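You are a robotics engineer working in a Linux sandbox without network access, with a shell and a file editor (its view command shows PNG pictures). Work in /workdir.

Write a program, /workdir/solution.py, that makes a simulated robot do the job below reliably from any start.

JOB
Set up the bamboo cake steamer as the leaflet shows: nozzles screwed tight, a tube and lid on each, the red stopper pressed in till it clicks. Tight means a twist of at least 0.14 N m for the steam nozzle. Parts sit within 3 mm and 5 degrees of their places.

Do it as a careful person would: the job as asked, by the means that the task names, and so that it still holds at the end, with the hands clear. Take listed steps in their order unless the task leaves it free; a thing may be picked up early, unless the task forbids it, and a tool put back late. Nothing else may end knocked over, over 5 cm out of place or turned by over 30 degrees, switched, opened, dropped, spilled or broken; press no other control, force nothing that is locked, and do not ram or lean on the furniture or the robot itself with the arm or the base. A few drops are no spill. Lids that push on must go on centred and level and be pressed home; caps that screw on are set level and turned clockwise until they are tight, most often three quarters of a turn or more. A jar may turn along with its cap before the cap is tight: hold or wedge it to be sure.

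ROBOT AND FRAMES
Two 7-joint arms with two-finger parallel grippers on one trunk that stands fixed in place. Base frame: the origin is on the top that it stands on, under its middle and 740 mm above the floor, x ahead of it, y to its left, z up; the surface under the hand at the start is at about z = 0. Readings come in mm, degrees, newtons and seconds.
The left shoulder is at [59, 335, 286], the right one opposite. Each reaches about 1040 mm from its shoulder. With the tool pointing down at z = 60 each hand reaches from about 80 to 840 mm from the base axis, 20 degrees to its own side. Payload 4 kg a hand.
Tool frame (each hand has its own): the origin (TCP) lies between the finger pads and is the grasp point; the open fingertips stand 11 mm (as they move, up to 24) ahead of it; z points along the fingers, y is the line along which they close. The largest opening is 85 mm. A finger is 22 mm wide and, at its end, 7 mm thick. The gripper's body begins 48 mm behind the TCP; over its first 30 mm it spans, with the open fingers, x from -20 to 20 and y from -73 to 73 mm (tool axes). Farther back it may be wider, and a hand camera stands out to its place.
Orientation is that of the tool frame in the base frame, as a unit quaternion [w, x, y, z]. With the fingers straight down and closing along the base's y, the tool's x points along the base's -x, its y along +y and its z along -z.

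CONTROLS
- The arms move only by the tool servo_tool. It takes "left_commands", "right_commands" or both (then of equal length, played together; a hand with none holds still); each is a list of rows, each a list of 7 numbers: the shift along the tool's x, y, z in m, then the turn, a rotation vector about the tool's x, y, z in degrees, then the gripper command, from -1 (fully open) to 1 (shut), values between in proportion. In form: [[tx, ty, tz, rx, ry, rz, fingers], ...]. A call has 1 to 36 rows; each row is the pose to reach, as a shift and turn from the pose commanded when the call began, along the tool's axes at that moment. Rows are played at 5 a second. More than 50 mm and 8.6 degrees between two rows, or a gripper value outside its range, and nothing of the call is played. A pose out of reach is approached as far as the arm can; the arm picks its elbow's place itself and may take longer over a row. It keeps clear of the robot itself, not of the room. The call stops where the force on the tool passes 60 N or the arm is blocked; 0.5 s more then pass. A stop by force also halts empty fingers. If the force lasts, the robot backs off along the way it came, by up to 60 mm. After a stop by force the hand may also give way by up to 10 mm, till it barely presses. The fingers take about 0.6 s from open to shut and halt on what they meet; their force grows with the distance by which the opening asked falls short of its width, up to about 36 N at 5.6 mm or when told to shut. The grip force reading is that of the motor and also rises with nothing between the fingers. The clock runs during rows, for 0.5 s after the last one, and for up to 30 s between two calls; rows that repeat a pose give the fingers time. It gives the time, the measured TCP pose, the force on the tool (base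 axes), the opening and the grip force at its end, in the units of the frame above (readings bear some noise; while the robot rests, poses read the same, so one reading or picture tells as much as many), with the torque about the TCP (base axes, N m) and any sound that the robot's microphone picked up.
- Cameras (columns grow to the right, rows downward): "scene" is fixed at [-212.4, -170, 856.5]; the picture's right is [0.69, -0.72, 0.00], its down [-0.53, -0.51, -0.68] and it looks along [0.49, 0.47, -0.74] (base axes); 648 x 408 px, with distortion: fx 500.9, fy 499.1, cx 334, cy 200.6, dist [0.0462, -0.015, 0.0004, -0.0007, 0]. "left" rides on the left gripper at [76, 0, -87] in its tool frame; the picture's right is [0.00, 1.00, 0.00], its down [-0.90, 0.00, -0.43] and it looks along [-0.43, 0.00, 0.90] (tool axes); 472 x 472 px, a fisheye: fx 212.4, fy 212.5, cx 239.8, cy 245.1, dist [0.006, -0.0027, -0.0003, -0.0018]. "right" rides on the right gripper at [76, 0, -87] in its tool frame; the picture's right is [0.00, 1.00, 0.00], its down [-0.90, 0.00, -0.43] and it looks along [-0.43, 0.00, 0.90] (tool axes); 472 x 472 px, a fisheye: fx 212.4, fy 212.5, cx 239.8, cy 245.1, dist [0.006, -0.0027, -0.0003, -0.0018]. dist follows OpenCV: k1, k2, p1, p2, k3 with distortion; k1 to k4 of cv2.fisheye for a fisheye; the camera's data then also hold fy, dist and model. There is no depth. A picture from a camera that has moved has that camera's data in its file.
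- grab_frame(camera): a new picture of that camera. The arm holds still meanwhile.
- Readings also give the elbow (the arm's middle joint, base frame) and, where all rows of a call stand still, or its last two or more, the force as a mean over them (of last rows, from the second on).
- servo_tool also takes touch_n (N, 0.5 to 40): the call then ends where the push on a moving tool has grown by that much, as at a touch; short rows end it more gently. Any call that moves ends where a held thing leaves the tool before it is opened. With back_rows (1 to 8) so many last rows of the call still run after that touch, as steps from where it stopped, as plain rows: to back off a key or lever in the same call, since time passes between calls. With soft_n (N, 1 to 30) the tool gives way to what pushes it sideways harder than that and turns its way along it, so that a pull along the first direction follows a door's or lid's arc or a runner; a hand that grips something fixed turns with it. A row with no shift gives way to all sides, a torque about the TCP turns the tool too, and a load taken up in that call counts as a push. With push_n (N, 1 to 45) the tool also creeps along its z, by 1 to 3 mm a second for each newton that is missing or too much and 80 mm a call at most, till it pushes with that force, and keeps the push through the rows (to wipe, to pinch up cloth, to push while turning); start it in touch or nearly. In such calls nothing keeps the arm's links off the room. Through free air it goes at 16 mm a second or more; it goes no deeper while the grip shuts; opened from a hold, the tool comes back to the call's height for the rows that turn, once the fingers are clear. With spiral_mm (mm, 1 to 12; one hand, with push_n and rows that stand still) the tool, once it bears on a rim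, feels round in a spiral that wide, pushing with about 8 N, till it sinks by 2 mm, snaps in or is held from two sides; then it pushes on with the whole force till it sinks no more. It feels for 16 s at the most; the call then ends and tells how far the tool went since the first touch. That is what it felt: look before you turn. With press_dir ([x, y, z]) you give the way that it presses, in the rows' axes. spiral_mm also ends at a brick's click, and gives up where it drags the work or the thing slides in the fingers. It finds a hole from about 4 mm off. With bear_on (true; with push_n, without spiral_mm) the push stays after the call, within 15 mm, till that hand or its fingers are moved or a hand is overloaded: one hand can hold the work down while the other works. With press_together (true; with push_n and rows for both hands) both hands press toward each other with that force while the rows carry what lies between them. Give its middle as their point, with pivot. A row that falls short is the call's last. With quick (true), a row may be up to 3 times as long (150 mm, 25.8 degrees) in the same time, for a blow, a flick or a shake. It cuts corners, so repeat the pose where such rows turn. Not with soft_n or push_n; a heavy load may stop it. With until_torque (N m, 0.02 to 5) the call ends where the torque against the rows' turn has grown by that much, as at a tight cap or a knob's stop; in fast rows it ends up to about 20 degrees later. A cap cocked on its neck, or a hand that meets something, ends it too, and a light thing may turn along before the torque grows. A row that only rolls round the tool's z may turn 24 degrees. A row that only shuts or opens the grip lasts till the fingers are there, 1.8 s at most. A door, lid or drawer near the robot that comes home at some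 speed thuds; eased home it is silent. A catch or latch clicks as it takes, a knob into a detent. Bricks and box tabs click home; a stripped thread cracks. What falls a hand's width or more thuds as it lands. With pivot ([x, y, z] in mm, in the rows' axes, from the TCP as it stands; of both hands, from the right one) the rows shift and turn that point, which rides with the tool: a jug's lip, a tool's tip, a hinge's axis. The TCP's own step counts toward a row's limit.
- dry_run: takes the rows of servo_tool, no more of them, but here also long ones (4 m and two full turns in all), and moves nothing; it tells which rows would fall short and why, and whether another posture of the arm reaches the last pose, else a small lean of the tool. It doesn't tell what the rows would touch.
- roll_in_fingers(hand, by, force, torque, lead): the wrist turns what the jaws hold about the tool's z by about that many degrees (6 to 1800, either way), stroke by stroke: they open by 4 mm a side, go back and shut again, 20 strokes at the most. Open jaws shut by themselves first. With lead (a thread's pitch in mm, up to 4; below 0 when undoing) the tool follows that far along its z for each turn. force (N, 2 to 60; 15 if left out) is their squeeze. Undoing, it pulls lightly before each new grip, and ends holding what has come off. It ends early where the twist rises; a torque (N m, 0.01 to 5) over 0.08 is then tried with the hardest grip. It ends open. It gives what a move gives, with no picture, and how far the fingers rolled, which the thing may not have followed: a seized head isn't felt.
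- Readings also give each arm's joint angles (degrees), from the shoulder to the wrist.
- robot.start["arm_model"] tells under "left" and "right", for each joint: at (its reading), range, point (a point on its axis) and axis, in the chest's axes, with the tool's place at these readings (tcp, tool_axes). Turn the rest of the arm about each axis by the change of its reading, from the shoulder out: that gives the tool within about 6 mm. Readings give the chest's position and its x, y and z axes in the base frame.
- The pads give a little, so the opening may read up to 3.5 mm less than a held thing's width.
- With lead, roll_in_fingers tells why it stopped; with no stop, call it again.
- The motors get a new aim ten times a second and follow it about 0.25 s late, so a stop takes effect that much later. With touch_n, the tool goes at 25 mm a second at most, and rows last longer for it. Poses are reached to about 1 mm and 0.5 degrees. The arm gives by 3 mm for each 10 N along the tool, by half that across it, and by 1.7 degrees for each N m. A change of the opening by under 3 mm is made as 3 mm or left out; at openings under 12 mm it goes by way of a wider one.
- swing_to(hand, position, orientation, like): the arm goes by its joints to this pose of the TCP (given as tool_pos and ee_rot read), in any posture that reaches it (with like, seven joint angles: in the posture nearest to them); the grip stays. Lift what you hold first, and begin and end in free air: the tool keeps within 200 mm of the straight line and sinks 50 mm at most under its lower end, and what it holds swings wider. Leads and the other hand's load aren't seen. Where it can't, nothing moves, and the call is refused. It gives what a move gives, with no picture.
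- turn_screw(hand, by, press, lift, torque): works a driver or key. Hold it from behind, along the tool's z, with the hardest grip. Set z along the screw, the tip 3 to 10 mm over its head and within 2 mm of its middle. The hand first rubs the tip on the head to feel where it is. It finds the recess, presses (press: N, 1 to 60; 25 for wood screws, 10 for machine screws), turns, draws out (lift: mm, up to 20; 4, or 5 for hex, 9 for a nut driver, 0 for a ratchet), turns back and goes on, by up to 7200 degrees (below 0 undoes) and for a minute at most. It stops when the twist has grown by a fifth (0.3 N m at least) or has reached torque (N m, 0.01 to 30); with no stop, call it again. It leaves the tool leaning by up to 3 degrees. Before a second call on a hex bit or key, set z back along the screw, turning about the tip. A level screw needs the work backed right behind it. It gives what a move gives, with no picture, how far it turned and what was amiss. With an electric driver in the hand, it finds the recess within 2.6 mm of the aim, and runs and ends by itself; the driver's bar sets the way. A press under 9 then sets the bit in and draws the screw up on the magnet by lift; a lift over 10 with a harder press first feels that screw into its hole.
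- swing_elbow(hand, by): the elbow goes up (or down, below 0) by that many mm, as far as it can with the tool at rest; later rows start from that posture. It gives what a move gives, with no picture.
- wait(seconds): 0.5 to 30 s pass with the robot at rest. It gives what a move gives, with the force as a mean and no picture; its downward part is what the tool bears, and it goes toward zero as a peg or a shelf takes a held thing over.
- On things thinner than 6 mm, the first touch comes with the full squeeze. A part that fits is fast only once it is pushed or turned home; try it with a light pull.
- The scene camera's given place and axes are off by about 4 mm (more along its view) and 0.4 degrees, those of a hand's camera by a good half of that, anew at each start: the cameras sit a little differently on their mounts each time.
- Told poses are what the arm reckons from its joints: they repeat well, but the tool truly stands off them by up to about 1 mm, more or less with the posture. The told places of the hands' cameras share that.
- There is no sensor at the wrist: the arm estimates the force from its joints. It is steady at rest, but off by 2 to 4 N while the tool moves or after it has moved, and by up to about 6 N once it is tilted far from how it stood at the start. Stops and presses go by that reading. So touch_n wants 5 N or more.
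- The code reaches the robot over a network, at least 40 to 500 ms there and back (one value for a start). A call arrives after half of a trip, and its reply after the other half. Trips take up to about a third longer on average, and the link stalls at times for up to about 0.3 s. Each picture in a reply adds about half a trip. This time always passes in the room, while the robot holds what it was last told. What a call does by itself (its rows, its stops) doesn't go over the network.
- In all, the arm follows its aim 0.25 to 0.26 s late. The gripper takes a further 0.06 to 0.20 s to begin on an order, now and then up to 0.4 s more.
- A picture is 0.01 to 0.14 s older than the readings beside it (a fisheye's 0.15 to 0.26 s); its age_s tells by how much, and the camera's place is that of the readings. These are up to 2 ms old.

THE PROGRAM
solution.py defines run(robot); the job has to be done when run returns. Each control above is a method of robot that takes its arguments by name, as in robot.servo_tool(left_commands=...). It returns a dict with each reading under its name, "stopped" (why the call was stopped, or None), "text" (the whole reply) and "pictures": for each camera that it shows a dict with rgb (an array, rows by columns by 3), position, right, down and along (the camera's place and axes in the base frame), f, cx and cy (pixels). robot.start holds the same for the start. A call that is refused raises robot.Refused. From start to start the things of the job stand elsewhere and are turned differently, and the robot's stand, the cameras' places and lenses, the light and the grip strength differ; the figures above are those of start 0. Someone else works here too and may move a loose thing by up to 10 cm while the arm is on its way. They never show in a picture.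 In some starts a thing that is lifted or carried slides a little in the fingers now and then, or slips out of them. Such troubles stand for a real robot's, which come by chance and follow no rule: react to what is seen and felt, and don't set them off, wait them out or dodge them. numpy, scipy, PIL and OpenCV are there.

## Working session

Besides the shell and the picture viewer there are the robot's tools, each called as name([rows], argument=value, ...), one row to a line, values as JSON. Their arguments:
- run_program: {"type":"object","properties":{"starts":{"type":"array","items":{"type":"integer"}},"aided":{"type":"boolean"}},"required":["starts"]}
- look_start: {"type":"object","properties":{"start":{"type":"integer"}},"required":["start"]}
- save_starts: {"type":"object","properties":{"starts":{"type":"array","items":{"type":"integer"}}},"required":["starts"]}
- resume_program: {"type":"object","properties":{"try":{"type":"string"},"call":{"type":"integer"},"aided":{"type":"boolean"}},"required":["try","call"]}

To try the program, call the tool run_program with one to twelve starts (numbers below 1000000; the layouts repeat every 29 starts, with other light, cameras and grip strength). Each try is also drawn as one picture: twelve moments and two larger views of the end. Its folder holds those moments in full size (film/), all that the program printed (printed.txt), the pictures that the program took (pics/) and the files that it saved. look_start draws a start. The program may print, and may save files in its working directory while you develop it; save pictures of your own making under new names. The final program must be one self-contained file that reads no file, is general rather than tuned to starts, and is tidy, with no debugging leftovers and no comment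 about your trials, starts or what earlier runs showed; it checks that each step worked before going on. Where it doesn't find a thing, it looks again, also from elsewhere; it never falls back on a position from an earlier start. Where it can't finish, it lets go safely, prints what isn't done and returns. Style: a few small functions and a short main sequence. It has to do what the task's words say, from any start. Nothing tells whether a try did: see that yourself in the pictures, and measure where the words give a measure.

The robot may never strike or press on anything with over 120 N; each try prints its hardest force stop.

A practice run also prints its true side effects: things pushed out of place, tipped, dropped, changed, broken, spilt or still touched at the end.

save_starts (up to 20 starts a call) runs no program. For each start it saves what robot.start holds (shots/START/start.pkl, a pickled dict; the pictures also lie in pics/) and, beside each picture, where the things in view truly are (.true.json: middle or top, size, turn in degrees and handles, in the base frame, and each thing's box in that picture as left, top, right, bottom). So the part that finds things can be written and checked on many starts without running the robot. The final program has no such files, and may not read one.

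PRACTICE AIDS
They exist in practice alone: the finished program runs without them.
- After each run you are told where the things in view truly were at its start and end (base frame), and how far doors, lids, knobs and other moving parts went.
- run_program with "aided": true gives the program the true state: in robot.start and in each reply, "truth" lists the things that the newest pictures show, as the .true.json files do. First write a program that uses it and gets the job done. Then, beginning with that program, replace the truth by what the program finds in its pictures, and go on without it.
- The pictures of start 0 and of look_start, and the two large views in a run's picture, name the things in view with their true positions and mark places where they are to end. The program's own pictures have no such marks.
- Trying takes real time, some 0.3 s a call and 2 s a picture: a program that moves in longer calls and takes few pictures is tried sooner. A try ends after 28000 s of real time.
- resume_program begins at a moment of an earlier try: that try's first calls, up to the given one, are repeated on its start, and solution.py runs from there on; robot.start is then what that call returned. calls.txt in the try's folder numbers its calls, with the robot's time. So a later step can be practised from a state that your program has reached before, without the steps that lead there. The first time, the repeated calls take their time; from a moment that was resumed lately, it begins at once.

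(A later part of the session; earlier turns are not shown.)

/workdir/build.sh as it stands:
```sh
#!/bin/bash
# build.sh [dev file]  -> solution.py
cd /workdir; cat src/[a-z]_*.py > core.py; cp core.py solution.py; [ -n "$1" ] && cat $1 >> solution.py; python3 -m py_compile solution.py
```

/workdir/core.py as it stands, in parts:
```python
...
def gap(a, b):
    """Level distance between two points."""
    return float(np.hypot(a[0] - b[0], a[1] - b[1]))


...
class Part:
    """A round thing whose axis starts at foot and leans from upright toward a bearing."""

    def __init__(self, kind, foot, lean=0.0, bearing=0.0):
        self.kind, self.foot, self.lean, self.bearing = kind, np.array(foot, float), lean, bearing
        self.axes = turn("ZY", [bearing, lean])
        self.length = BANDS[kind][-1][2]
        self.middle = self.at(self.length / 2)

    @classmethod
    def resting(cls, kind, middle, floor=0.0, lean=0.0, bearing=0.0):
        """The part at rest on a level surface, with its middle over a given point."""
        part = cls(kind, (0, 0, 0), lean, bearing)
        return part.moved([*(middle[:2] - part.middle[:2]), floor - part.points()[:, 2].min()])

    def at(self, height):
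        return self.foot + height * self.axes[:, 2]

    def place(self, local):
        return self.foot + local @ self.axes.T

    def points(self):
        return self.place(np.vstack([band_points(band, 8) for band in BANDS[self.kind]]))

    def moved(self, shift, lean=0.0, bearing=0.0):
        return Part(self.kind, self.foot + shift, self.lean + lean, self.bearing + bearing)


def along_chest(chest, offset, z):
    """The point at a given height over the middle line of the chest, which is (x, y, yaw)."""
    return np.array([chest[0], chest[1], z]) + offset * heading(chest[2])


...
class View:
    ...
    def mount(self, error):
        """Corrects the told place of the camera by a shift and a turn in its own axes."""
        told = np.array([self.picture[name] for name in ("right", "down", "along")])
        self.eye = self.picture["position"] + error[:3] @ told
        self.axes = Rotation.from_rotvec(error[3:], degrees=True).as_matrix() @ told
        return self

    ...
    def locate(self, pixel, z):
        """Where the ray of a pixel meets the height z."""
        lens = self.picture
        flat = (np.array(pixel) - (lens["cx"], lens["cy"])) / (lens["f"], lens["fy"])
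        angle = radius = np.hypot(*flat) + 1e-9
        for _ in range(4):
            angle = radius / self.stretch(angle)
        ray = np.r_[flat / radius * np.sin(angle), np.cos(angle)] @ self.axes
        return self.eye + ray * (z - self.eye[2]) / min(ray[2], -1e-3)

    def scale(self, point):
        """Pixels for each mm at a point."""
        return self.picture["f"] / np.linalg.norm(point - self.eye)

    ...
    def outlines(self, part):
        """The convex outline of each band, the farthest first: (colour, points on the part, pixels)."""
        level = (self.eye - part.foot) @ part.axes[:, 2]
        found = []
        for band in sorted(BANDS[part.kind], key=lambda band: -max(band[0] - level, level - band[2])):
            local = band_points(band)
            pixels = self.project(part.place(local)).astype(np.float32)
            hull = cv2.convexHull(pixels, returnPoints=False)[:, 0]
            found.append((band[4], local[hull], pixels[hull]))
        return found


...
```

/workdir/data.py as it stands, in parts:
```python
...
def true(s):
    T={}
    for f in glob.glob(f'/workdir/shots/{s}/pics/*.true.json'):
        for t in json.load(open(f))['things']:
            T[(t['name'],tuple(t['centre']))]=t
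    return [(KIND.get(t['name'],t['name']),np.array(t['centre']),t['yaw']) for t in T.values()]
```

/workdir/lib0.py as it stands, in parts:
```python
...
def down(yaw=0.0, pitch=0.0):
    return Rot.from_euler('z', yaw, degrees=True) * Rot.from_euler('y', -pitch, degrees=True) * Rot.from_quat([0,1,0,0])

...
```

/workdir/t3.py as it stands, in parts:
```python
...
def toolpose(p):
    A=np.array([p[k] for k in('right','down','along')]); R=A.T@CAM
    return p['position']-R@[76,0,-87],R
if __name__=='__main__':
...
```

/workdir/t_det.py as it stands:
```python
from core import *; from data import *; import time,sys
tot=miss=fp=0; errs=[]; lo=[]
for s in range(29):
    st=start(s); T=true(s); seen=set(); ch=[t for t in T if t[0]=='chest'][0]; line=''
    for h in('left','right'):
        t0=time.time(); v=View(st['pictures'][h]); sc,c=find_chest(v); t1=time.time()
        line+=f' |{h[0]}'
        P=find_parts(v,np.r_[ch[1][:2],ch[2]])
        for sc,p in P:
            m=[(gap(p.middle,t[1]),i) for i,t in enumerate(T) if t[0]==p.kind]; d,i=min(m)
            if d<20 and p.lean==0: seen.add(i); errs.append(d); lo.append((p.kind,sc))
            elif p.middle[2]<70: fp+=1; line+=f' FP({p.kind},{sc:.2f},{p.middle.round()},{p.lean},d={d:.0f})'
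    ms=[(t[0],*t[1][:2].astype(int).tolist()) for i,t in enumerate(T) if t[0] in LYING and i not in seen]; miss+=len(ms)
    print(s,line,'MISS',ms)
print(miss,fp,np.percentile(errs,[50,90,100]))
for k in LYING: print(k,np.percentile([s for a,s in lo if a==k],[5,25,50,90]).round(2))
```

View /workdir/pics/t3.png

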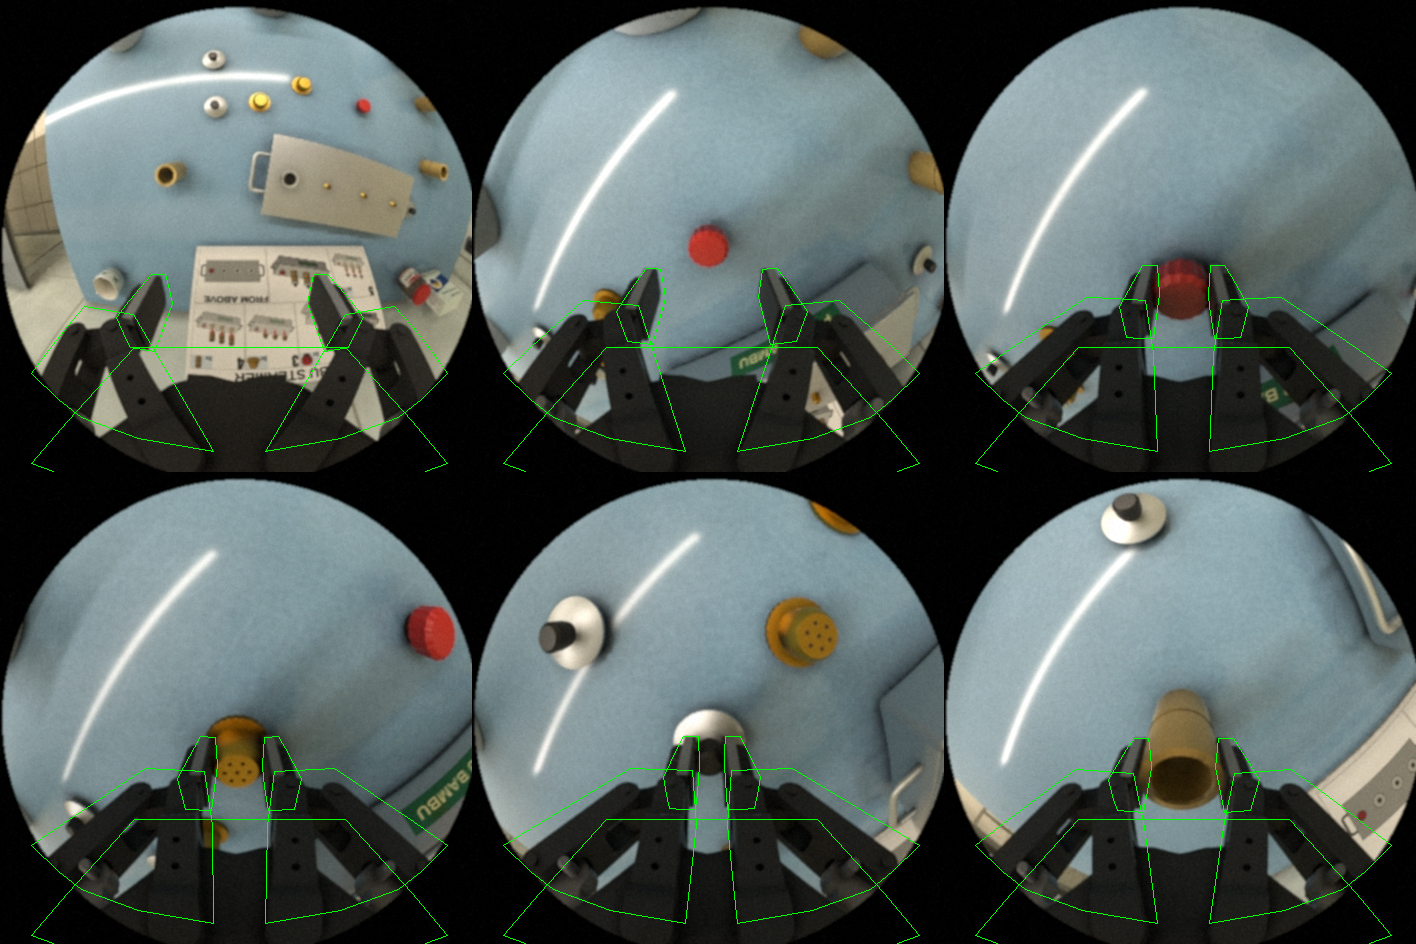

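```bash
cd /workdir; cat > src/a_head.py <<'EOF'
"""Sets up the bamboo cake steamer in the leaflet's order: stopper, nozzles, tubes, lids.

Lengths are in mm and angles in degrees. A hand's own frame has x toward its camera, y along the closing
line and z toward the wrist. Its pose is [x, y, z, yaw, pitch]: yaw is the bearing of the camera side,
and pitch leans the hand about the closing line (above 0 with the camera side down).
"""
from collections import namedtuple
from itertools import product

import cv2
import numpy as np
from scipy.ndimage import map_coordinates, maximum_filter
from scipy.optimize import least_squares
from scipy.spatial.transform import Rotation

# Every part is round: a stack of bands (lower height, its radius, upper height, its radius, colour).
BANDS = {
    "stopper": [(0, 10, 12, 10, "dark"), (12, 15.7, 26, 15.7, "red"), (26, 15.7, 29, 13, "red")],
    "nozzle": [(0, 21, 5.5, 21, "yellow"), (5.5, 14.5, 24, 14.5, "yellow"), (24, 14.5, 27, 11.5, "yellow")],
    "tube": [(0, 21, 80, 21, "bamboo"), (80.1, 15, 80.1, 15, "dark")],
    "lid": [(0, 13.5, 8, 13.5, "steel"), (8, 22.5, 10, 22.5, "steel"), (10, 22.5, 17, 8, "steel"),
            (17, 8, 34, 8, "knob")],
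    "stud": [(0, 5, 10, 5, "yellow"), (10, 5, 12, 3.5, "yellow")],
    "neck": [(0, 15, 14, 15, "steel"), (14.1, 11, 14.1, 11, "dark")],
}

# For each loose kind: how many there are, the height at which it is gripped, its width there,
# its lean when it has fallen over, and the height of its foot when it is just set on its seat.
Kind = namedtuple("Kind", "count grip width fallen set_on")
KINDS = {"stopper": Kind(1, 24.0, 31.7, 90, 84.0), "nozzle": Kind(3, 19.0, 28.6, 109, 86.0),
         "tube": Kind(3, 60.0, 41.6, 90, 87.0), "lid": Kind(3, 29.5, 16.4, 121, 159.0)}

# The chest: its top plate, its seats along it (the filler neck, then three studs), the height of each
# thing's foot when it is home, and the colour and height of the blob by which each shows from afar.
PLATE_Z, PLATE_HALF, CHEST_HALF = 81.0, (162.0, 73.0), (195.0, 73.0)
SEATS = (128.0, 54.0, -26.0, -106.0)
HOME = {"neck": 81.0, "stud": 81.0, "stopper": 83.0, "nozzle": 81.5, "tube": 87.0, "lid": 159.0}
BLOBS = {"neck": ("dark", 95), "stud": ("brass", 87), "stopper": ("red", 105), "nozzle": ("yellow", 93),
         "tube": ("dark", 167), "lid": ("knob", 185)}

# The robot: upper arm, forearm, wrist to TCP, and its stand as (x, y, yaw, half length, half width, rim, top).
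UPPER_ARM, FOREARM, HAND = 420.8, 314.4, 309.5
STAND = [(-12, 0, 0, 63, 0, 35, 110), (0, 0, 0, 0, 0, 50, 70), (-40, 0, 0, 40, 0, 40, 900)]
TO_TOOL = np.diag([1.0, -1.0, -1.0])

ATTEMPTS = 8


class Setback(Exception):
    """A step went wrong in a way that another attempt may mend."""


class Unfinished(Exception):
    """The job cannot be taken further."""

EOF
cat > src/b_vision.py <<'EOF'

# ---------------------------------------------------------------- shapes

def turn(yaw, pitch=0.0):
    (cos_z, cos_y), (sin_z, sin_y) = np.cos(np.radians([yaw, pitch])), np.sin(np.radians([yaw, pitch]))
    return np.array([[cos_z * cos_y, -sin_z, cos_z * sin_y], [sin_z * cos_y, cos_z, sin_z * sin_y], [-sin_y, 0, cos_y]])


def heading(yaw):
    return turn(yaw)[:, 0]


def bearing_of(vector):
    return np.degrees(np.arctan2(vector[1], vector[0]))


def wrap(angle):
    return (angle + 180) % 360 - 180


def gap(a, b):
    """Level distance between two points."""
    return float(np.hypot(a[0] - b[0], a[1] - b[1]))


def band_points(band, count):
    angles = np.linspace(0, 2 * np.pi, count, endpoint=False)
    return np.vstack([np.c_[r * np.cos(angles), r * np.sin(angles), np.full(count, z)]
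                      for z, r in (band[0:2], band[2:4])])


def hand_blocks(opening, cut=0.0):
    """Points that fill the hand, in its own frame: two pads, two links, the palm, the cameras, the wrist."""
    pad, tip = opening / 2, 24 - 13 * (opening / 85) ** 2
    slabs = [((-11, 11, pad, pad + 9, cut - tip), (-11, 11, pad, pad + 14, 38 - tip)),
             ((-19, 19, pad, pad + 27, 42 - tip), (-19, 19, 10, 73, 72))]
    slabs += [[(back, front, -outer, -inner, z) for back, front, inner, outer, z in slab] for slab in slabs]
    slabs += [((-20, 20, -35, 35, 48), (-38, 38, -38, 38, 100)), ((-54, 100, -25, 25, 82), (-54, 100, -45, 45, 170)),
              ((-45, 45, -45, 45, 170), (-45, 45, -45, 45, HAND))]
    return [np.array([(x, y, z) for back, front, left, right, z in np.linspace(*slab, 4)
                      for x in np.linspace(back, front, 5) for y in np.linspace(left, right, 3)]) for slab in slabs]


class Part:
    """A round thing whose axis starts at foot and leans from upright toward a bearing."""

    def __init__(self, kind, foot, lean=0.0, bearing=0.0):
        self.kind, self.foot, self.lean, self.bearing = kind, np.array(foot, float), lean, bearing
        self.axes = turn(bearing, lean)
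        self.length = BANDS[kind][-1][2]
        self.middle = self.at(self.length / 2)

    @classmethod
    def resting(cls, kind, middle, floor=0.0, lean=0.0, bearing=0.0):
        """The part at rest on a level surface, with its middle over a given point."""
        part = cls(kind, (0, 0, 0), lean, bearing)
        return part.moved([*(middle[:2] - part.middle[:2]), floor - part.points()[:, 2].min()])

    def at(self, height):
        return self.foot + height * self.axes[:, 2]

    def place(self, local):
        return self.foot + local @ self.axes.T

    def points(self):
        return self.place(np.vstack([band_points(band, 12) for band in BANDS[self.kind]]))

    def moved(self, shift, lean=0.0, bearing=0.0):
        """The part shifted, and turned about its middle."""
        lean, bearing = self.lean + lean, self.bearing + bearing
        return Part(self.kind, self.middle + shift - turn(bearing, lean)[:, 2] * self.length / 2, lean, bearing)

    def carried(self, pose):
        """Where a part given in a hand's own frame is with the hand at a pose."""
        return Part(self.kind, pose[:3] + turn(*pose[3:]) @ self.foot, self.lean + pose[4], pose[3])


def along_chest(chest, offset, z):
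    """The point at a given height over the middle line of the chest, which is (x, y, yaw)."""
    return np.array([chest[0], chest[1], z]) + offset * heading(chest[2])


def on_plate(chest, point):
    return bool(np.all(np.abs((point - along_chest(chest, 0, 0)) @ turn(chest[2]))[:2] < PLATE_HALF))


# ---------------------------------------------------------------- pictures

def sample(image, pixels):
    return map_coordinates(image, [pixels[..., 1], pixels[..., 0]], order=1)


def colour_layers(rgb):
    """How warm, how red and how light each pixel is beside the table, which is the bluest thing in view."""
    shades = np.log(cv2.GaussianBlur(rgb.astype(np.float32), (0, 0), 0.7) + 6)
    warm, light = shades[..., 0] - shades[..., 2], shades.mean(axis=2)
    lit = light > np.percentile(light, 85) - 0.7
    shades -= np.median(shades[lit & (warm < np.percentile(warm[lit], 12) + 0.06)], axis=0)
    return shades[..., 0] - shades[..., 2], shades[..., 0] - shades[..., 1], shades.mean(axis=2)


def colour_masks(warm, red, light):
    table = (warm < 0.16) & (red < 0.1) & (light > -1.0)
    is_red = (red > 0.55) & (red > 0.62 * warm)
    yellow, dark = (warm > 0.62) & ~is_red, light < -0.55
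    sunk = cv2.morphologyEx(light, cv2.MORPH_BLACKHAT, np.ones((25, 25)))
    usual = cv2.medianBlur(np.uint8(np.clip(warm * 100, 0, 255)), 21) / 100
    masks = dict(table=table, red=is_red, yellow=yellow, dark=dark | (sunk > 0.5), brass=warm > usual + 0.15,
                 steel=~(table | yellow | is_red | dark), bamboo=(warm > 0.35) & ~is_red,
                 knob=~(yellow | is_red) & (dark | (sunk > 0.4)))
    return {name: mask.astype(np.float32) for name, mask in masks.items()}


class View:
    """A picture of a hand's fisheye, taken at a pose and with an opening of that hand."""

    def __init__(self, picture, pose, opening, error):
        self.picture, self.pose = picture, pose
        self.mount(error)
        self.layers = colour_layers(picture["rgb"])
        self.masks = colour_masks(*self.layers)
        rows, columns = np.indices(self.layers[0].shape)
        self.clear = np.float32(np.hypot(columns - picture["cx"], rows - picture["cy"]) < 1.06 * picture["f"])
        for block in hand_blocks(opening)[:5]:
            self.clear *= 1 - cv2.dilate(self.shadow(pose[:3] + block @ turn(*pose[3:]).T), np.ones((5, 5)))

    def mount(self, error):
        """Corrects the told place of the camera by a shift and a turn in its own axes."""
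        told = np.array([self.picture[name] for name in ("right", "down", "along")])
        self.eye = self.picture["position"] + error[:3] @ told
        self.axes = Rotation.from_rotvec(error[3:], degrees=True).as_matrix() @ told
        return self

    def stretch(self, angle):
        return np.polyval([*self.picture["dist"][::-1], 1], angle ** 2)

    def project(self, points):
        lens, local = self.picture, (points - self.eye) @ self.axes.T
        aside = np.hypot(local[..., 0], local[..., 1]) + 1e-9
        angle = np.minimum(np.arctan2(aside, local[..., 2]), 1.6)
        scale = angle * self.stretch(angle) / aside
        return local[..., :2] * scale[..., None] * (lens["f"], lens["fy"]) + (lens["cx"], lens["cy"])

    def locate(self, pixel, z):
        """Where the ray of a pixel meets the height z."""
        lens = self.picture
        flat = (np.array(pixel) - (lens["cx"], lens["cy"])) / (lens["f"], lens["fy"])
        angle = radius = np.hypot(*flat) + 1e-9
        for _ in range(4):
            angle = radius / self.stretch(angle)
        ray = np.r_[flat / radius * np.sin(angle), np.cos(angle)] @ self.axes
        return self.eye + ray * (z - self.eye[2]) / min(ray[2], -1e-3)

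    def scale(self, point):
        """Pixels for each mm at a point."""
        return self.picture["f"] / np.linalg.norm(point - self.eye)

    def shadow(self, points):
        """The mask of the pixels that a convex body covers."""
        return cv2.fillConvexPoly(np.zeros_like(self.clear), cv2.convexHull(np.int32(self.project(points))), 1)

    def share(self, colour, points):
        """The share of the points that show in a colour."""
        return sample(self.masks[colour], self.project(points)).mean()

    def shows(self, part):
        """Whether a part would be in plain view."""
        return sample(self.clear, self.project(part.points())).mean() > 0.9

    def blobs(self, colour):
        """The middle pixel and the radius of each blob of a colour."""
        depth = cv2.distanceTransform(np.uint8(self.masks[colour] * self.clear), cv2.DIST_L2, 3)
        depth = cv2.GaussianBlur(depth, (0, 0), 1)
        return [(pixel[::-1], depth[tuple(pixel)])
                for pixel in np.argwhere((depth == maximum_filter(depth, 11)) & (depth > 0.5))]

    def outlines(self, part):
        """The convex outline of each band, the farthest first: (colour, points on the part, pixels)."""
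        level = (self.eye - part.foot) @ part.axes[:, 2]
        found = []
        for band in sorted(BANDS[part.kind], key=lambda band: -max(band[0] - level, level - band[2])):
            local = band_points(band, 48)
            pixels = self.project(part.place(local)).astype(np.float32)
            hull = cv2.convexHull(pixels, returnPoints=False)[:, 0]
            found.append((band[4], local[hull], pixels[hull]))
        return found


# ---------------------------------------------------------------- finding things

def match(view, part, search, ground=None):
    """Slides the part's colours, and those of the ground round it, over the picture by up to search mm.
    Gives the best score, from 0 to 1, and the part at that place."""
    outlines, scale = view.outlines(part), view.scale(part.middle)
    pixels = np.vstack([outline[2] for outline in outlines])
    rim, reach = 2 + max(2, round(4 * scale)), round(search * scale)
    corner = np.floor(pixels.min(axis=0)).astype(int) - rim - 1
    size = np.ceil(pixels.max(axis=0)).astype(int) + rim + 2 - corner
    colours = sorted({outline[0] for outline in outlines})
    labels = np.zeros(size[::-1], np.uint8)
    for colour, _, outline in outlines:
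        cv2.fillConvexPoly(labels, np.int32((outline - corner) * 16), colours.index(colour) + 1, shift=4)
    regions = [(colour, np.maximum(cv2.GaussianBlur(np.float32(labels == index + 1), (0, 0), 1.2) - 0.6, 0))
               for index, colour in enumerate(colours)]
    distance = cv2.distanceTransform(np.uint8(labels == 0), cv2.DIST_L2, 3)
    regions += [(ground, np.float32((distance > 2) & (distance <= rim)))] if ground else []
    window = np.float32([[1, 0, reach - corner[0]], [0, 1, reach - corner[1]]])
    score = np.ones((2 * reach + 1, 2 * reach + 1))
    for colour, region in regions:
        if np.count_nonzero(region) > 0.03 * np.count_nonzero(labels):
            patch = cv2.warpAffine(view.masks[colour], window, tuple(map(int, size + 2 * reach)))
            score *= cv2.matchTemplate(patch, region / region.sum(), cv2.TM_CCORR)
    shift = np.array(cv2.minMaxLoc(cv2.GaussianBlur(score, (0, 0), 1.5))[3])
    middle = view.locate(view.project(part.middle) + shift - reach, part.middle[2])
    return score[shift[1], shift[0]], part.moved(middle - part.middle)


def edges(view, part, search):
    """Pairs the part's outline with the nearest sharp edges. Gives points on the part, the outline's normals
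    there, the edges' pixels, and the number of points that were tried."""
    outlines, points, normals = view.outlines(part), [], []
    for index, (colour, local, pixels) in enumerate(outlines):
        covers = [other[2] for k, other in enumerate(outlines) if k > index or (k < index and other[0] == colour)]
        for a, b, p, q in zip(local, np.roll(local, -1, axis=0), pixels, np.roll(pixels, -1, axis=0)):
            length = np.linalg.norm(q - p) + 1e-6
            normal = np.array([q[1] - p[1], p[0] - q[0]]) / length
            count = max(1, round(length / 3))
            for t in (np.arange(count) + 0.5) / count:
                outside = tuple(map(float, p + t * (q - p) + normal))
                if all(cv2.pointPolygonTest(cover, outside, False) < 0 for cover in covers):
                    points.append(a + t * (b - a))
                    normals.append(normal)
    points, normals = np.array(points), np.array(normals)
    pixels = view.project(part.place(points))
    steps = np.arange(-search - 1, search + 1.01, 0.25)
    lines = pixels[:, None] + steps[:, None] * normals[:, None]
    profiles = np.array([weight * sample(layer, lines) for weight, layer in zip((1, 1, 0.6), view.layers)])
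    slope = np.linalg.norm(profiles[..., 8:] - profiles[..., :-8], axis=0)
    steps, rows = steps[4:-4], np.arange(len(points))
    best = np.argmax(slope * np.exp(-0.5 * (steps / search) ** 2), axis=1)
    weights = np.maximum(slope - 0.7 * slope[rows, best, None], 0) * (np.abs(steps - steps[best, None]) <= 1.5)
    found = pixels + (weights @ steps / (weights.sum(axis=1) + 1e-9))[:, None] * normals
    clear = sample(view.clear, pixels) > 0.9
    sharp = clear & (slope[rows, best] > 0.08) & (np.abs(steps[best]) < search)
    return points[sharp], normals[sharp], found[sharp], clear.sum()


def fit_edges(view, model, spread, searches=(5, 3, 2)):
    """Finds the values, about 0 within spread, for which the part model(values) lies on the picture's edges.
    Gives them, and the share of its outline that then has an edge within a pixel."""
    def misses(trial):
        return ((view.project(model(trial).place(points)) - found) * normals).sum(axis=1)

    values = np.zeros(len(spread))
    for search in searches:
        points, normals, found, tried = edges(view, model(values), search)
        values = least_squares(lambda trial: np.r_[misses(trial), trial / spread], values, loss="cauchy",
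                               f_scale=search / 4, x_scale=spread, max_nfev=12).x
    return values, np.count_nonzero(np.abs(misses(values)) < 1) / max(tried, 20)


def sight(view, part, search, ground=None):
    """The exact place of a part that is close by and within search mm of where it is expected, or None."""
    score, near = match(view, part, search, ground)

    def model(values):
        return near.moved([*values[:2], 0], bearing=values[2])

    values, quality = fit_edges(view, model, (10, 10, 20))
    return model(values) if score > 0.3 and quality > 0.45 else None


def guess(view, kind, seed, floor, fallen):
    """The best match of a kind of part near a pixel: standing or, if asked, also fallen over any way."""
    ground = "steel" if floor else "table"

    def attempt(lean, bearing):
        middle = view.locate(seed, Part.resting(kind, np.zeros(3), floor, lean).middle[2])
        score, part = match(view, Part.resting(kind, middle, floor, lean, bearing), 28, ground)
        return score - 0.001 * lean, part

    ways = [(0, 0)] + [(KINDS[kind].fallen, bearing) for bearing in range(0, 360, 20) if fallen]
    return match(view, max((attempt(*way) for way in ways), key=lambda pair: pair[0])[1], 6, ground)


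def find_parts(view, chest, fitted, lost=None):
    """The loose parts in a picture. The lost kind is also looked for fallen over and on the chest."""
    found = []
    for colour, kinds, radius in (("yellow", ("tube", "nozzle"), 4), ("red", ("stopper",), 3), ("knob", ("lid",), 2)):
        for (seed, size), kind in product(view.blobs(colour), kinds):
            up = kind == lost and on_plate(chest, view.locate(seed, PLATE_Z + 15))
            spot = view.locate(seed, PLATE_Z * up + 15)
            ring = spot + 45 * np.array([heading(yaw) for yaw in range(0, 360, 20)])
            if (gap(spot, view.eye) < 1.6 * (view.eye[2] - PLATE_Z * up) and (up or view.share("table", ring) > 0.3)
                    and radius < size / view.scale(spot) < 7 * radius):
                found.append(guess(view, kind, seed, PLATE_Z * up, kind == lost))
    parts, taken = [], sum((view.shadow(part.points()) for part in fitted), 1 - view.clear)
    for score, part in sorted(found, key=lambda pair: -pair[0]):
        area = view.shadow(part.points())
        if score > 0.64 and np.count_nonzero(area * taken) < 0.3 * area.sum():
            parts.append(part)
            taken += area
    return parts


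def find_chest(view, tops):
    """Looks for the kinds on top of the four seats in a row on a plain plate. Gives the chest or None."""
    marks = [(offset, *BLOBS[kind]) for offset, kind in zip(SEATS, tops)]
    first, last = ([view.locate(seed, z) for seed, _ in view.blobs(colour)] for _, colour, z in marks[1::2])
    masks = {colour: maximum_filter(view.masks[colour], 5) for _, colour, _ in marks}
    plate, beyond = (np.array(list(product(np.linspace(-145, 145, 12), ys, [0]))) for ys in ((-55, 55), (-100, 100)))
    best, least = None, 0.45
    for a, b in product(first, last):
        if abs(gap(a, b) - (SEATS[1] - SEATS[3])) < 10:
            chest = np.r_[((a + b) / 2 - SEATS[2] * heading(bearing_of(a - b)))[:2], bearing_of(a - b)]
            score = np.prod([sample(masks[colour], view.project(along_chest(chest, offset, z)[None]))
                             for offset, colour, z in marks])
            if score > least:
                centre, axes = along_chest(chest, 0, PLATE_Z), turn(chest[2])
                score *= view.share("steel", centre + plate @ axes.T) * (1 - abs(gap(a, b) - SEATS[1] + SEATS[3]) / 100)
                score *= min(view.share("table", centre + beyond @ axes.T) / 0.3, 1)
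                best, least = (chest, score) if score > least else (best, least)
    return best

EOF
cat > src/c_world.py <<'EOF'

# ---------------------------------------------------------------- the work place

class Cell:
    """The robot with its latest readings, and what is known of the things before it."""

    def __init__(self, robot):
        self.robot, self.readings, self.heard = robot, dict(robot.start), ""
        self.arms = [Arm(self, "left"), Arm(self, "right")]
        self.chest, self.loose, self.views, self.lost = None, [], [], None
        self.stacks = [["neck"], ["stud"], ["stud"], ["stud"]]

    def call(self, control, **arguments):
        try:
            reply = getattr(self.robot, control)(**arguments)
        except self.robot.Refused as refusal:
            raise Setback(f"{control} was refused: {refusal}") from refusal
        self.readings.update(reply)
        self.heard += str(reply.get("heard") or "")
        return reply

    def seated(self, seat, kind, z=None):
        """A part on a seat, with its foot at home or at a given height."""
        return Part(kind, along_chest(self.chest, SEATS[seat], z or HOME[kind]))

    def fitted(self):
        return [self.seated(seat, kind) for seat, stack in enumerate(self.stacks) for kind in stack]

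    def note(self, view):
        """Takes the loose parts in a picture, and the chest if it isn't known, into the record."""
        if self.chest is None:
            self.chest = find_chest(view, [stack[-1] for stack in self.stacks])
        known = self.chest is not None
        for part in find_parts(view, self.chest, self.fitted() if known else [], self.lost if known else None):
            self.forget(part)
            self.loose.append(part)
        self.views.append(view)

    def forget(self, part):
        self.loose = [other for other in self.loose if gap(other.middle, part.middle) > 35]

    def obstacles(self, arm, but=None):
        """All that an arm must keep off, but for one part's place, as rows like those of STAND."""
        rows = STAND + [(0, 0, 0, 2000, 2000, 0, 0)] + [(*each.shoulder[:2], 0, 0, 0, 60, 340) for each in self.arms]
        rows += [(*each.parking[:2], 0, 0, 0, 120, 900) for each in self.arms if each is not arm]
        if self.chest is not None:
            rows += [(*self.chest, *CHEST_HALF, 0, PLATE_Z)]
            rows += [(*part.middle[:2], part.bearing, abs(np.sin(np.radians(part.lean))) * part.length / 2, 0,
                      max(band[1] for band in BANDS[part.kind]), part.points()[:, 2].max())
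                     for part in self.loose + self.fitted() if but is None or gap(part.middle, but.middle) > 20]
        return np.array(rows)


def distances(points, obstacles):
    """How far each point is beside, and how far above, each obstacle."""
    x, y, yaw, length, width, rim, top = obstacles.T
    local = np.subtract.outer(points[:, 0] + 1j * points[:, 1], x + 1j * y) * np.exp(-1j * np.radians(yaw))
    beside = np.hypot(np.maximum(abs(local.real) - length, 0), np.maximum(abs(local.imag) - width, 0)) - rim
    return beside, np.subtract.outer(points[:, 2], top)


def raised(pose, by):
    return pose + (0, 0, by, 0, 0)


def grip_on(kind, lean):
    """A part in the hand's own frame as it is to be gripped, leaning by so much from the hand's axis."""
    corner = 11 * (np.cos(np.radians(lean)) + abs(np.sin(np.radians(lean))) - 1)
    return Part(kind, (0, 0, -12) - (KINDS[kind].grip + corner) * turn(0, lean)[:, 2], lean)


def pose_for(held, part, yaw):
    """The pose at which what the hand holds is in the place of a part."""
    pitch = part.lean * np.cos(np.radians(yaw - part.bearing)) - held.lean
    return np.r_[part.foot - turn(yaw, pitch) @ held.foot, yaw, pitch]

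EOF
cat > src/d_arm.py <<'EOF'

# ---------------------------------------------------------------- an arm

class Arm:
    def __init__(self, cell, side):
        self.cell, self.side, self.sign = cell, side, 1 if side == "left" else -1
        self.shoulder = np.array([60.0, 330.0 * self.sign, 286.0])
        self.parking = self.outpost(35, 370, 300)
        self.camera_error, self.asked_opening, self.held = np.zeros(6), 85.0, None

    def read(self, name):
        return np.array(self.cell.readings[f"{self.side}_{name}"], float)

    def tool_axes(self):
        return Rotation.from_quat(np.roll(self.read("ee_rot"), -1)).as_matrix()

    def pose(self):
        axes = self.tool_axes() @ TO_TOOL
        return np.r_[self.read("tool_pos"), bearing_of(axes[:, 1]) - 90, bearing_of((axes[2, 2], -axes[2, 0]))]

    def outpost(self, bearing, radius, z):
        """The pose straight down at a bearing from the shoulder, counted toward the arm's own side."""
        return np.r_[(self.shoulder + radius * heading(self.sign * bearing))[:2], z, self.sign * bearing, 0]

    def wrist(self, pose):
        """The wrist as seen from the shoulder."""
        return pose[:3] + HAND * turn(*pose[3:])[:, 2] - self.shoulder

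    def joints(self, pose):
        """The joint angles for a pose with the elbow straight up, or None if it is out of easy reach."""
        wrist = self.wrist(pose)
        span, bearing = np.linalg.norm(wrist), bearing_of(wrist)
        if not 255 < span < 705 or abs(bearing) > 125:
            return None
        elbow = np.degrees(np.arccos((span ** 2 - UPPER_ARM ** 2 - FOREARM ** 2) / (2 * UPPER_ARM * FOREARM)))
        shoulder = np.degrees(np.arccos(wrist[2] / span) - np.arcsin(FOREARM / span * np.sin(np.radians(elbow))))
        rest = turn(bearing, shoulder + elbow).T @ turn(*pose[3:]) @ np.diag([-1, 1, -1])
        twist, roll = bearing_of(rest[:, 2]), bearing_of((-rest[2, 0], rest[2, 1]))
        bend = np.degrees(np.arccos(np.clip(rest[2, 2], -1, 1)))
        if bend > 110 or abs(twist) > 100 or abs(roll) > 150:
            return None
        return np.array([-self.sign * bearing, shoulder, 0, elbow, self.sign * twist, bend, self.sign * roll])

    def stance(self, held, part, opening, rise):
        """The best pose that brings what is held to a part's place and can rise from there: (cost, pose)."""
        obstacles, points = self.cell.obstacles(self, part), np.vstack(hand_blocks(opening, cut=10))
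        best = (np.inf, None)
        for yaw in part.bearing + np.arange(0, 360, 180 if part.lean else 15):
            pose = pose_for(held, part, yaw)
            joints = self.joints(pose)
            if joints is not None and self.joints(raised(pose, rise)) is not None:
                beside, above = distances(pose[:3] + points @ turn(*pose[3:]).T, obstacles)
                room = np.maximum(beside, above + 20 * (above > 7)).min()
                cost = (3 * max(30 - room, 0) + 0.1 * abs(joints[6] - self.read("joint angles")[6])
                        + 0.3 * max(abs(joints[6]) - 100, 0) + 0.2 * abs(joints[4]) + 0.5 * max(55 - joints[3], 0))
                best = (cost, pose) if room > 7 and cost < best[0] else best
        return best

    def route(self, goal):
        """Poses that lead to a goal: up, across over all that is in the way, and down."""
        start = self.pose()
        a, b = self.wrist(start), self.wrist(goal)
        roll = -self.sign * self.read("joint angles")[6]
        rolls = roll + wrap(start[3] - bearing_of(a) - roll), wrap(goal[3] - bearing_of(b))
        count = int(max(gap(a, b) / 35, abs(rolls[1] - rolls[0]) / 7, abs(goal[4] - start[4]) / 7)) + 2
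        points = np.vstack(hand_blocks(self.read("opening")) + ([self.held.points()] if self.held else []))
        obstacles = self.cell.obstacles(self)
        obstacles = obstacles[obstacles[:, 6] < 300]
        poses = []
        for t in np.linspace(0, 1, count):
            wrist = a + t * (b - a)
            wrist[:2] *= max(1, min(265, np.hypot(*a[:2]), np.hypot(*b[:2])) / np.hypot(*wrist[:2]))
            angles = bearing_of(wrist) + np.interp(t, (0, 1), rolls), start[4] + t * (goal[4] - start[4])
            pose = np.r_[self.shoulder + wrist - HAND * turn(*angles)[:, 2], angles]
            beside, above = distances(pose[:3] + points @ turn(*angles).T, obstacles)
            least = np.where(obstacles[:, 6] == 0, 45 if self.held else 92, 18)
            poses.append(raised(pose, max((least - above)[beside < 22].max(), 0)))
        poses = np.array(poses)
        steps = np.abs(np.subtract.outer(np.arange(count), np.arange(count)))
        poses[:, 2] = (poses[:, 2] - 30 * np.maximum(steps - 1, 0)).max(axis=1)
        return [*poses, goal]

    def servo(self, poses, **options):
        """Plays one row for each pose."""
        axes, origin = self.tool_axes(), self.read("tool_pos")
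        rows = [[*((pose[:3] - origin) @ axes / 1000),
                 *Rotation.from_matrix(axes.T @ turn(*pose[3:]) @ TO_TOOL).as_rotvec(degrees=True),
                 1 - 2 * self.asked_opening / 85] for pose in poses]
        return self.cell.call("servo_tool", **{f"{self.side}_commands": np.array(rows).tolist()}, **options)

    def follow(self, corners, **options):
        """Goes in straight lines through poses. Tells whether something stopped it."""
        poses = [self.pose()]
        for corner in corners:
            change = corner - poses[-1]
            change[3] = wrap(change[3])
            count = max(np.linalg.norm(change[:3]) / 47, np.hypot(*change[3:]) / 8)
            poses += list(np.linspace(poses[-1], poses[-1] + change, int(count) + 2)[1:])
        return any(self.servo(poses[first:first + 20], **options)["stopped"] for first in range(1, len(poses), 20))

    def is_at(self, pose, within):
        off = self.pose() - pose
        return np.linalg.norm(off[:3]) < within and np.hypot(wrap(off[3]), off[4]) < within

    def swing(self, pose):
        """Goes to a pose by the joints, ending with the elbow straight up."""
        orientation = np.roll(Rotation.from_matrix(turn(*pose[3:]) @ TO_TOOL).as_quat(), 1)
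        self.cell.call("swing_to", hand=self.side, position=pose[:3].tolist(), orientation=orientation.tolist(),
                       like=self.joints(pose).tolist())

    def go(self, pose):
        """Travels to a pose, once the other arm is out of the way."""
        for other in self.cell.arms:
            if other is not self and pose is not self.parking and not other.is_at(other.parking, 30):
                other.go(other.parking)
        for _ in range(3):
            stopped = self.follow(self.route(pose))
            if abs(self.read("joint angles")[2]) > 25:
                self.cell.call("swing_elbow", hand=self.side, by=100)
            self.check_hold()
            if stopped:
                raise Setback("the arm was stopped on its way")
            if self.is_at(pose, 4):
                return
        raise Setback("the arm does not get there")

    def set_fingers(self, opening):
        self.asked_opening = opening
        self.servo([self.pose()])

    def check_hold(self):
        if self.held and abs(self.read("opening") - KINDS[self.held.kind].width) > 4:
            self.cell.lost, self.held = self.held.kind, None
            raise Setback(f"the {self.cell.lost} is not in the fingers")

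    def view(self, picture):
        return View(picture, self.pose(), self.read("opening"), self.camera_error)

    def look(self):
        self.cell.call("wait", seconds=0.5)
        return self.view(self.cell.call("grab_frame", camera=self.side)["pictures"][self.side])

EOF
./build.sh; python3 - <<'EOF'
s=open('t_det.py').read()
open('t_det.py','w').write('''from core import *; from data import *; import time,sys
class R:
    Refused=KeyError
    def __init__(s,st): s.start=st
miss=fp=0; errs=[]
for s in range(29):
    st=start(s); T=true(s); seen=set(); ch=[t for t in T if t[0]=='chest'][0]; line=''; cell=Cell(R(st))
    for arm in cell.arms:
        t0=time.time(); v=arm.view(st['pictures'][arm.side]); c=find_chest(v,['neck']+['stud']*3); t1=time.time()
        line+=f' |{arm.side[0]} '+(f'{gap(c,ch[1]):.0f},{wrap(c[2]-ch[2]):.0f}' if c is not None else 'none')
        P=find_parts(v,np.r_[ch[1][:2],ch[2]],[]); line+=f' t={t1-t0:.1f},{time.time()-t1:.1f}'
        for p in P:
            m=[(gap(p.middle,t[1]),i) for i,t in enumerate(T) if t[0]==p.kind]; d,i=min(m)
            if d<20 and p.lean==0: seen.add(i); errs.append(d)
            else: fp+=1; line+=f' FP({p.kind},{p.middle.round()},{p.lean},d={d:.0f})'
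    ms=[(t[0],*t[1][:2].astype(int).tolist()) for i,t in enumerate(T) if t[0] in KINDS and i not in seen]; miss+=len(ms)
    print(s,line,'MISS',ms)
print(miss,fp,np.percentile(errs,[50,90,100]))
''')
EOF
python3 t_det.py
```

```text
0  |l 5,0 t=0.1,0.2 |r 4,-1 t=0.1,0.1 MISS []
1  |l 7,0 t=0.1,0.2 |r none t=0.0,0.1 MISS [('tube', 178, 380), ('lid', 87, -153), ('nozzle', 217, -30)]
2  |l 7,-1 t=0.1,0.1 |r 3,-0 t=0.1,0.1 MISS [('nozzle', 99, 427)]
3  |l 7,0 t=0.1,0.2 |r 6,0 t=0.1,0.2 MISS []
4  |l 3,-0 t=0.1,0.2 |r 3,-0 t=0.1,0.2 MISS []
5  |l 2,0 t=0.1,0.1 |r 4,0 t=0.1,0.1 MISS []
6  |l 3,-0 t=0.1,0.1 |r 5,-1 t=0.0,0.1 MISS [('tube', 201, 394)]
7  |l 4,0 t=0.1,0.1 |r 3,0 t=0.1,0.1 MISS []
8  |l 2,0 t=0.1,0.2 |r 2,0 t=0.1,0.1 MISS [('tube', 113, -8)]
9  |l 1,1 t=0.1,0.1 |r 5,1 t=0.1,0.2 MISS [('lid', 186, 111), ('lid', 442, 351)]
10  |l 6,-0 t=0.1,0.2 |r 4,-0 t=0.1,0.1 MISS [('lid', 130, -118), ('nozzle', 114, -9)]
11  |l 4,0 t=0.1,0.1 |r 6,-0 t=0.1,0.1 MISS [('tube', 233, 240)]
12  |l 4,0 t=0.1,0.1 |r 10,0 t=0.0,0.1 MISS []
13  |l 4,0 t=0.1,0.3 |r 5,-1 t=0.1,0.1 MISS [('nozzle', 67, 168)]
14  |l 6,1 t=0.1,0.1 |r 2,0 t=0.0,0.1 MISS []
15  |l 7,-0 t=0.1,0.1 |r 7,-0 t=0.0,0.1 MISS [('tube', 180, 65), ('tube', 133, -73), ('nozzle', 109, 186)]
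16  |l 3,-0 t=0.1,0.1 |r 4,0 t=0.0,0.1 MISS [('tube', 127, 244), ('tube', 260, 352)]
17  |l 4,-0 t=0.1,0.2 |r 6,-0 t=0.0,0.1 MISS [('tube', 437, 464)]
18  |l 5,0 t=0.1,0.2 |r 2,1 t=0.1,0.1 MISS [('lid', 328, -351)]
19  |l 5,0 t=0.1,0.3 |r 3,-1 t=0.0,0.1 MISS [('nozzle', 119, -66)]
20  |l 9,-1 t=0.1,0.1 |r 9,-0 t=0.0,0.1 MISS []
21  |l 3,1 t=0.1,0.1 |r 7,1 t=0.0,0.1 MISS [('tube', 355, 310), ('tube', 297, 244), ('lid', 174, -102), ('nozzle', 200, 80), ('nozzle', 105, 21), ('nozzle', 107, 191)]
22  |l 2,-0 t=0.1,0.1 |r 7,-1 t=0.1,0.1 MISS [('tube', 125, 410), ('nozzle', 186, -130)]
23  |l 1,-0 t=0.1,0.2 |r 6,0 t=0.1,0.1 MISS []
24  |l 6,1 t=0.1,0.1 |r 4,0 t=0.1,0.1 MISS []
25  |l 3,0 t=0.0,0.1 |r none t=0.0,0.1 MISS []
26  |l 12,0 t=0.1,0.1 |r 4,-0 t=0.1,0.1 MISS [('lid', 200, 40)]
27  |l 3,0 t=0.1,0.1 |r 2,0 t=0.1,0.1 MISS [('tube', 236, 334), ('lid', 102, -14), ('nozzle', 248, 270)]
28  |l 7,0 t=0.1,0.2 |r 4,0 t=0.1,0.1 MISS [('tube', 140, 162)]
33 0 [ 3.57400743  7.44250903 15.12815752]
```

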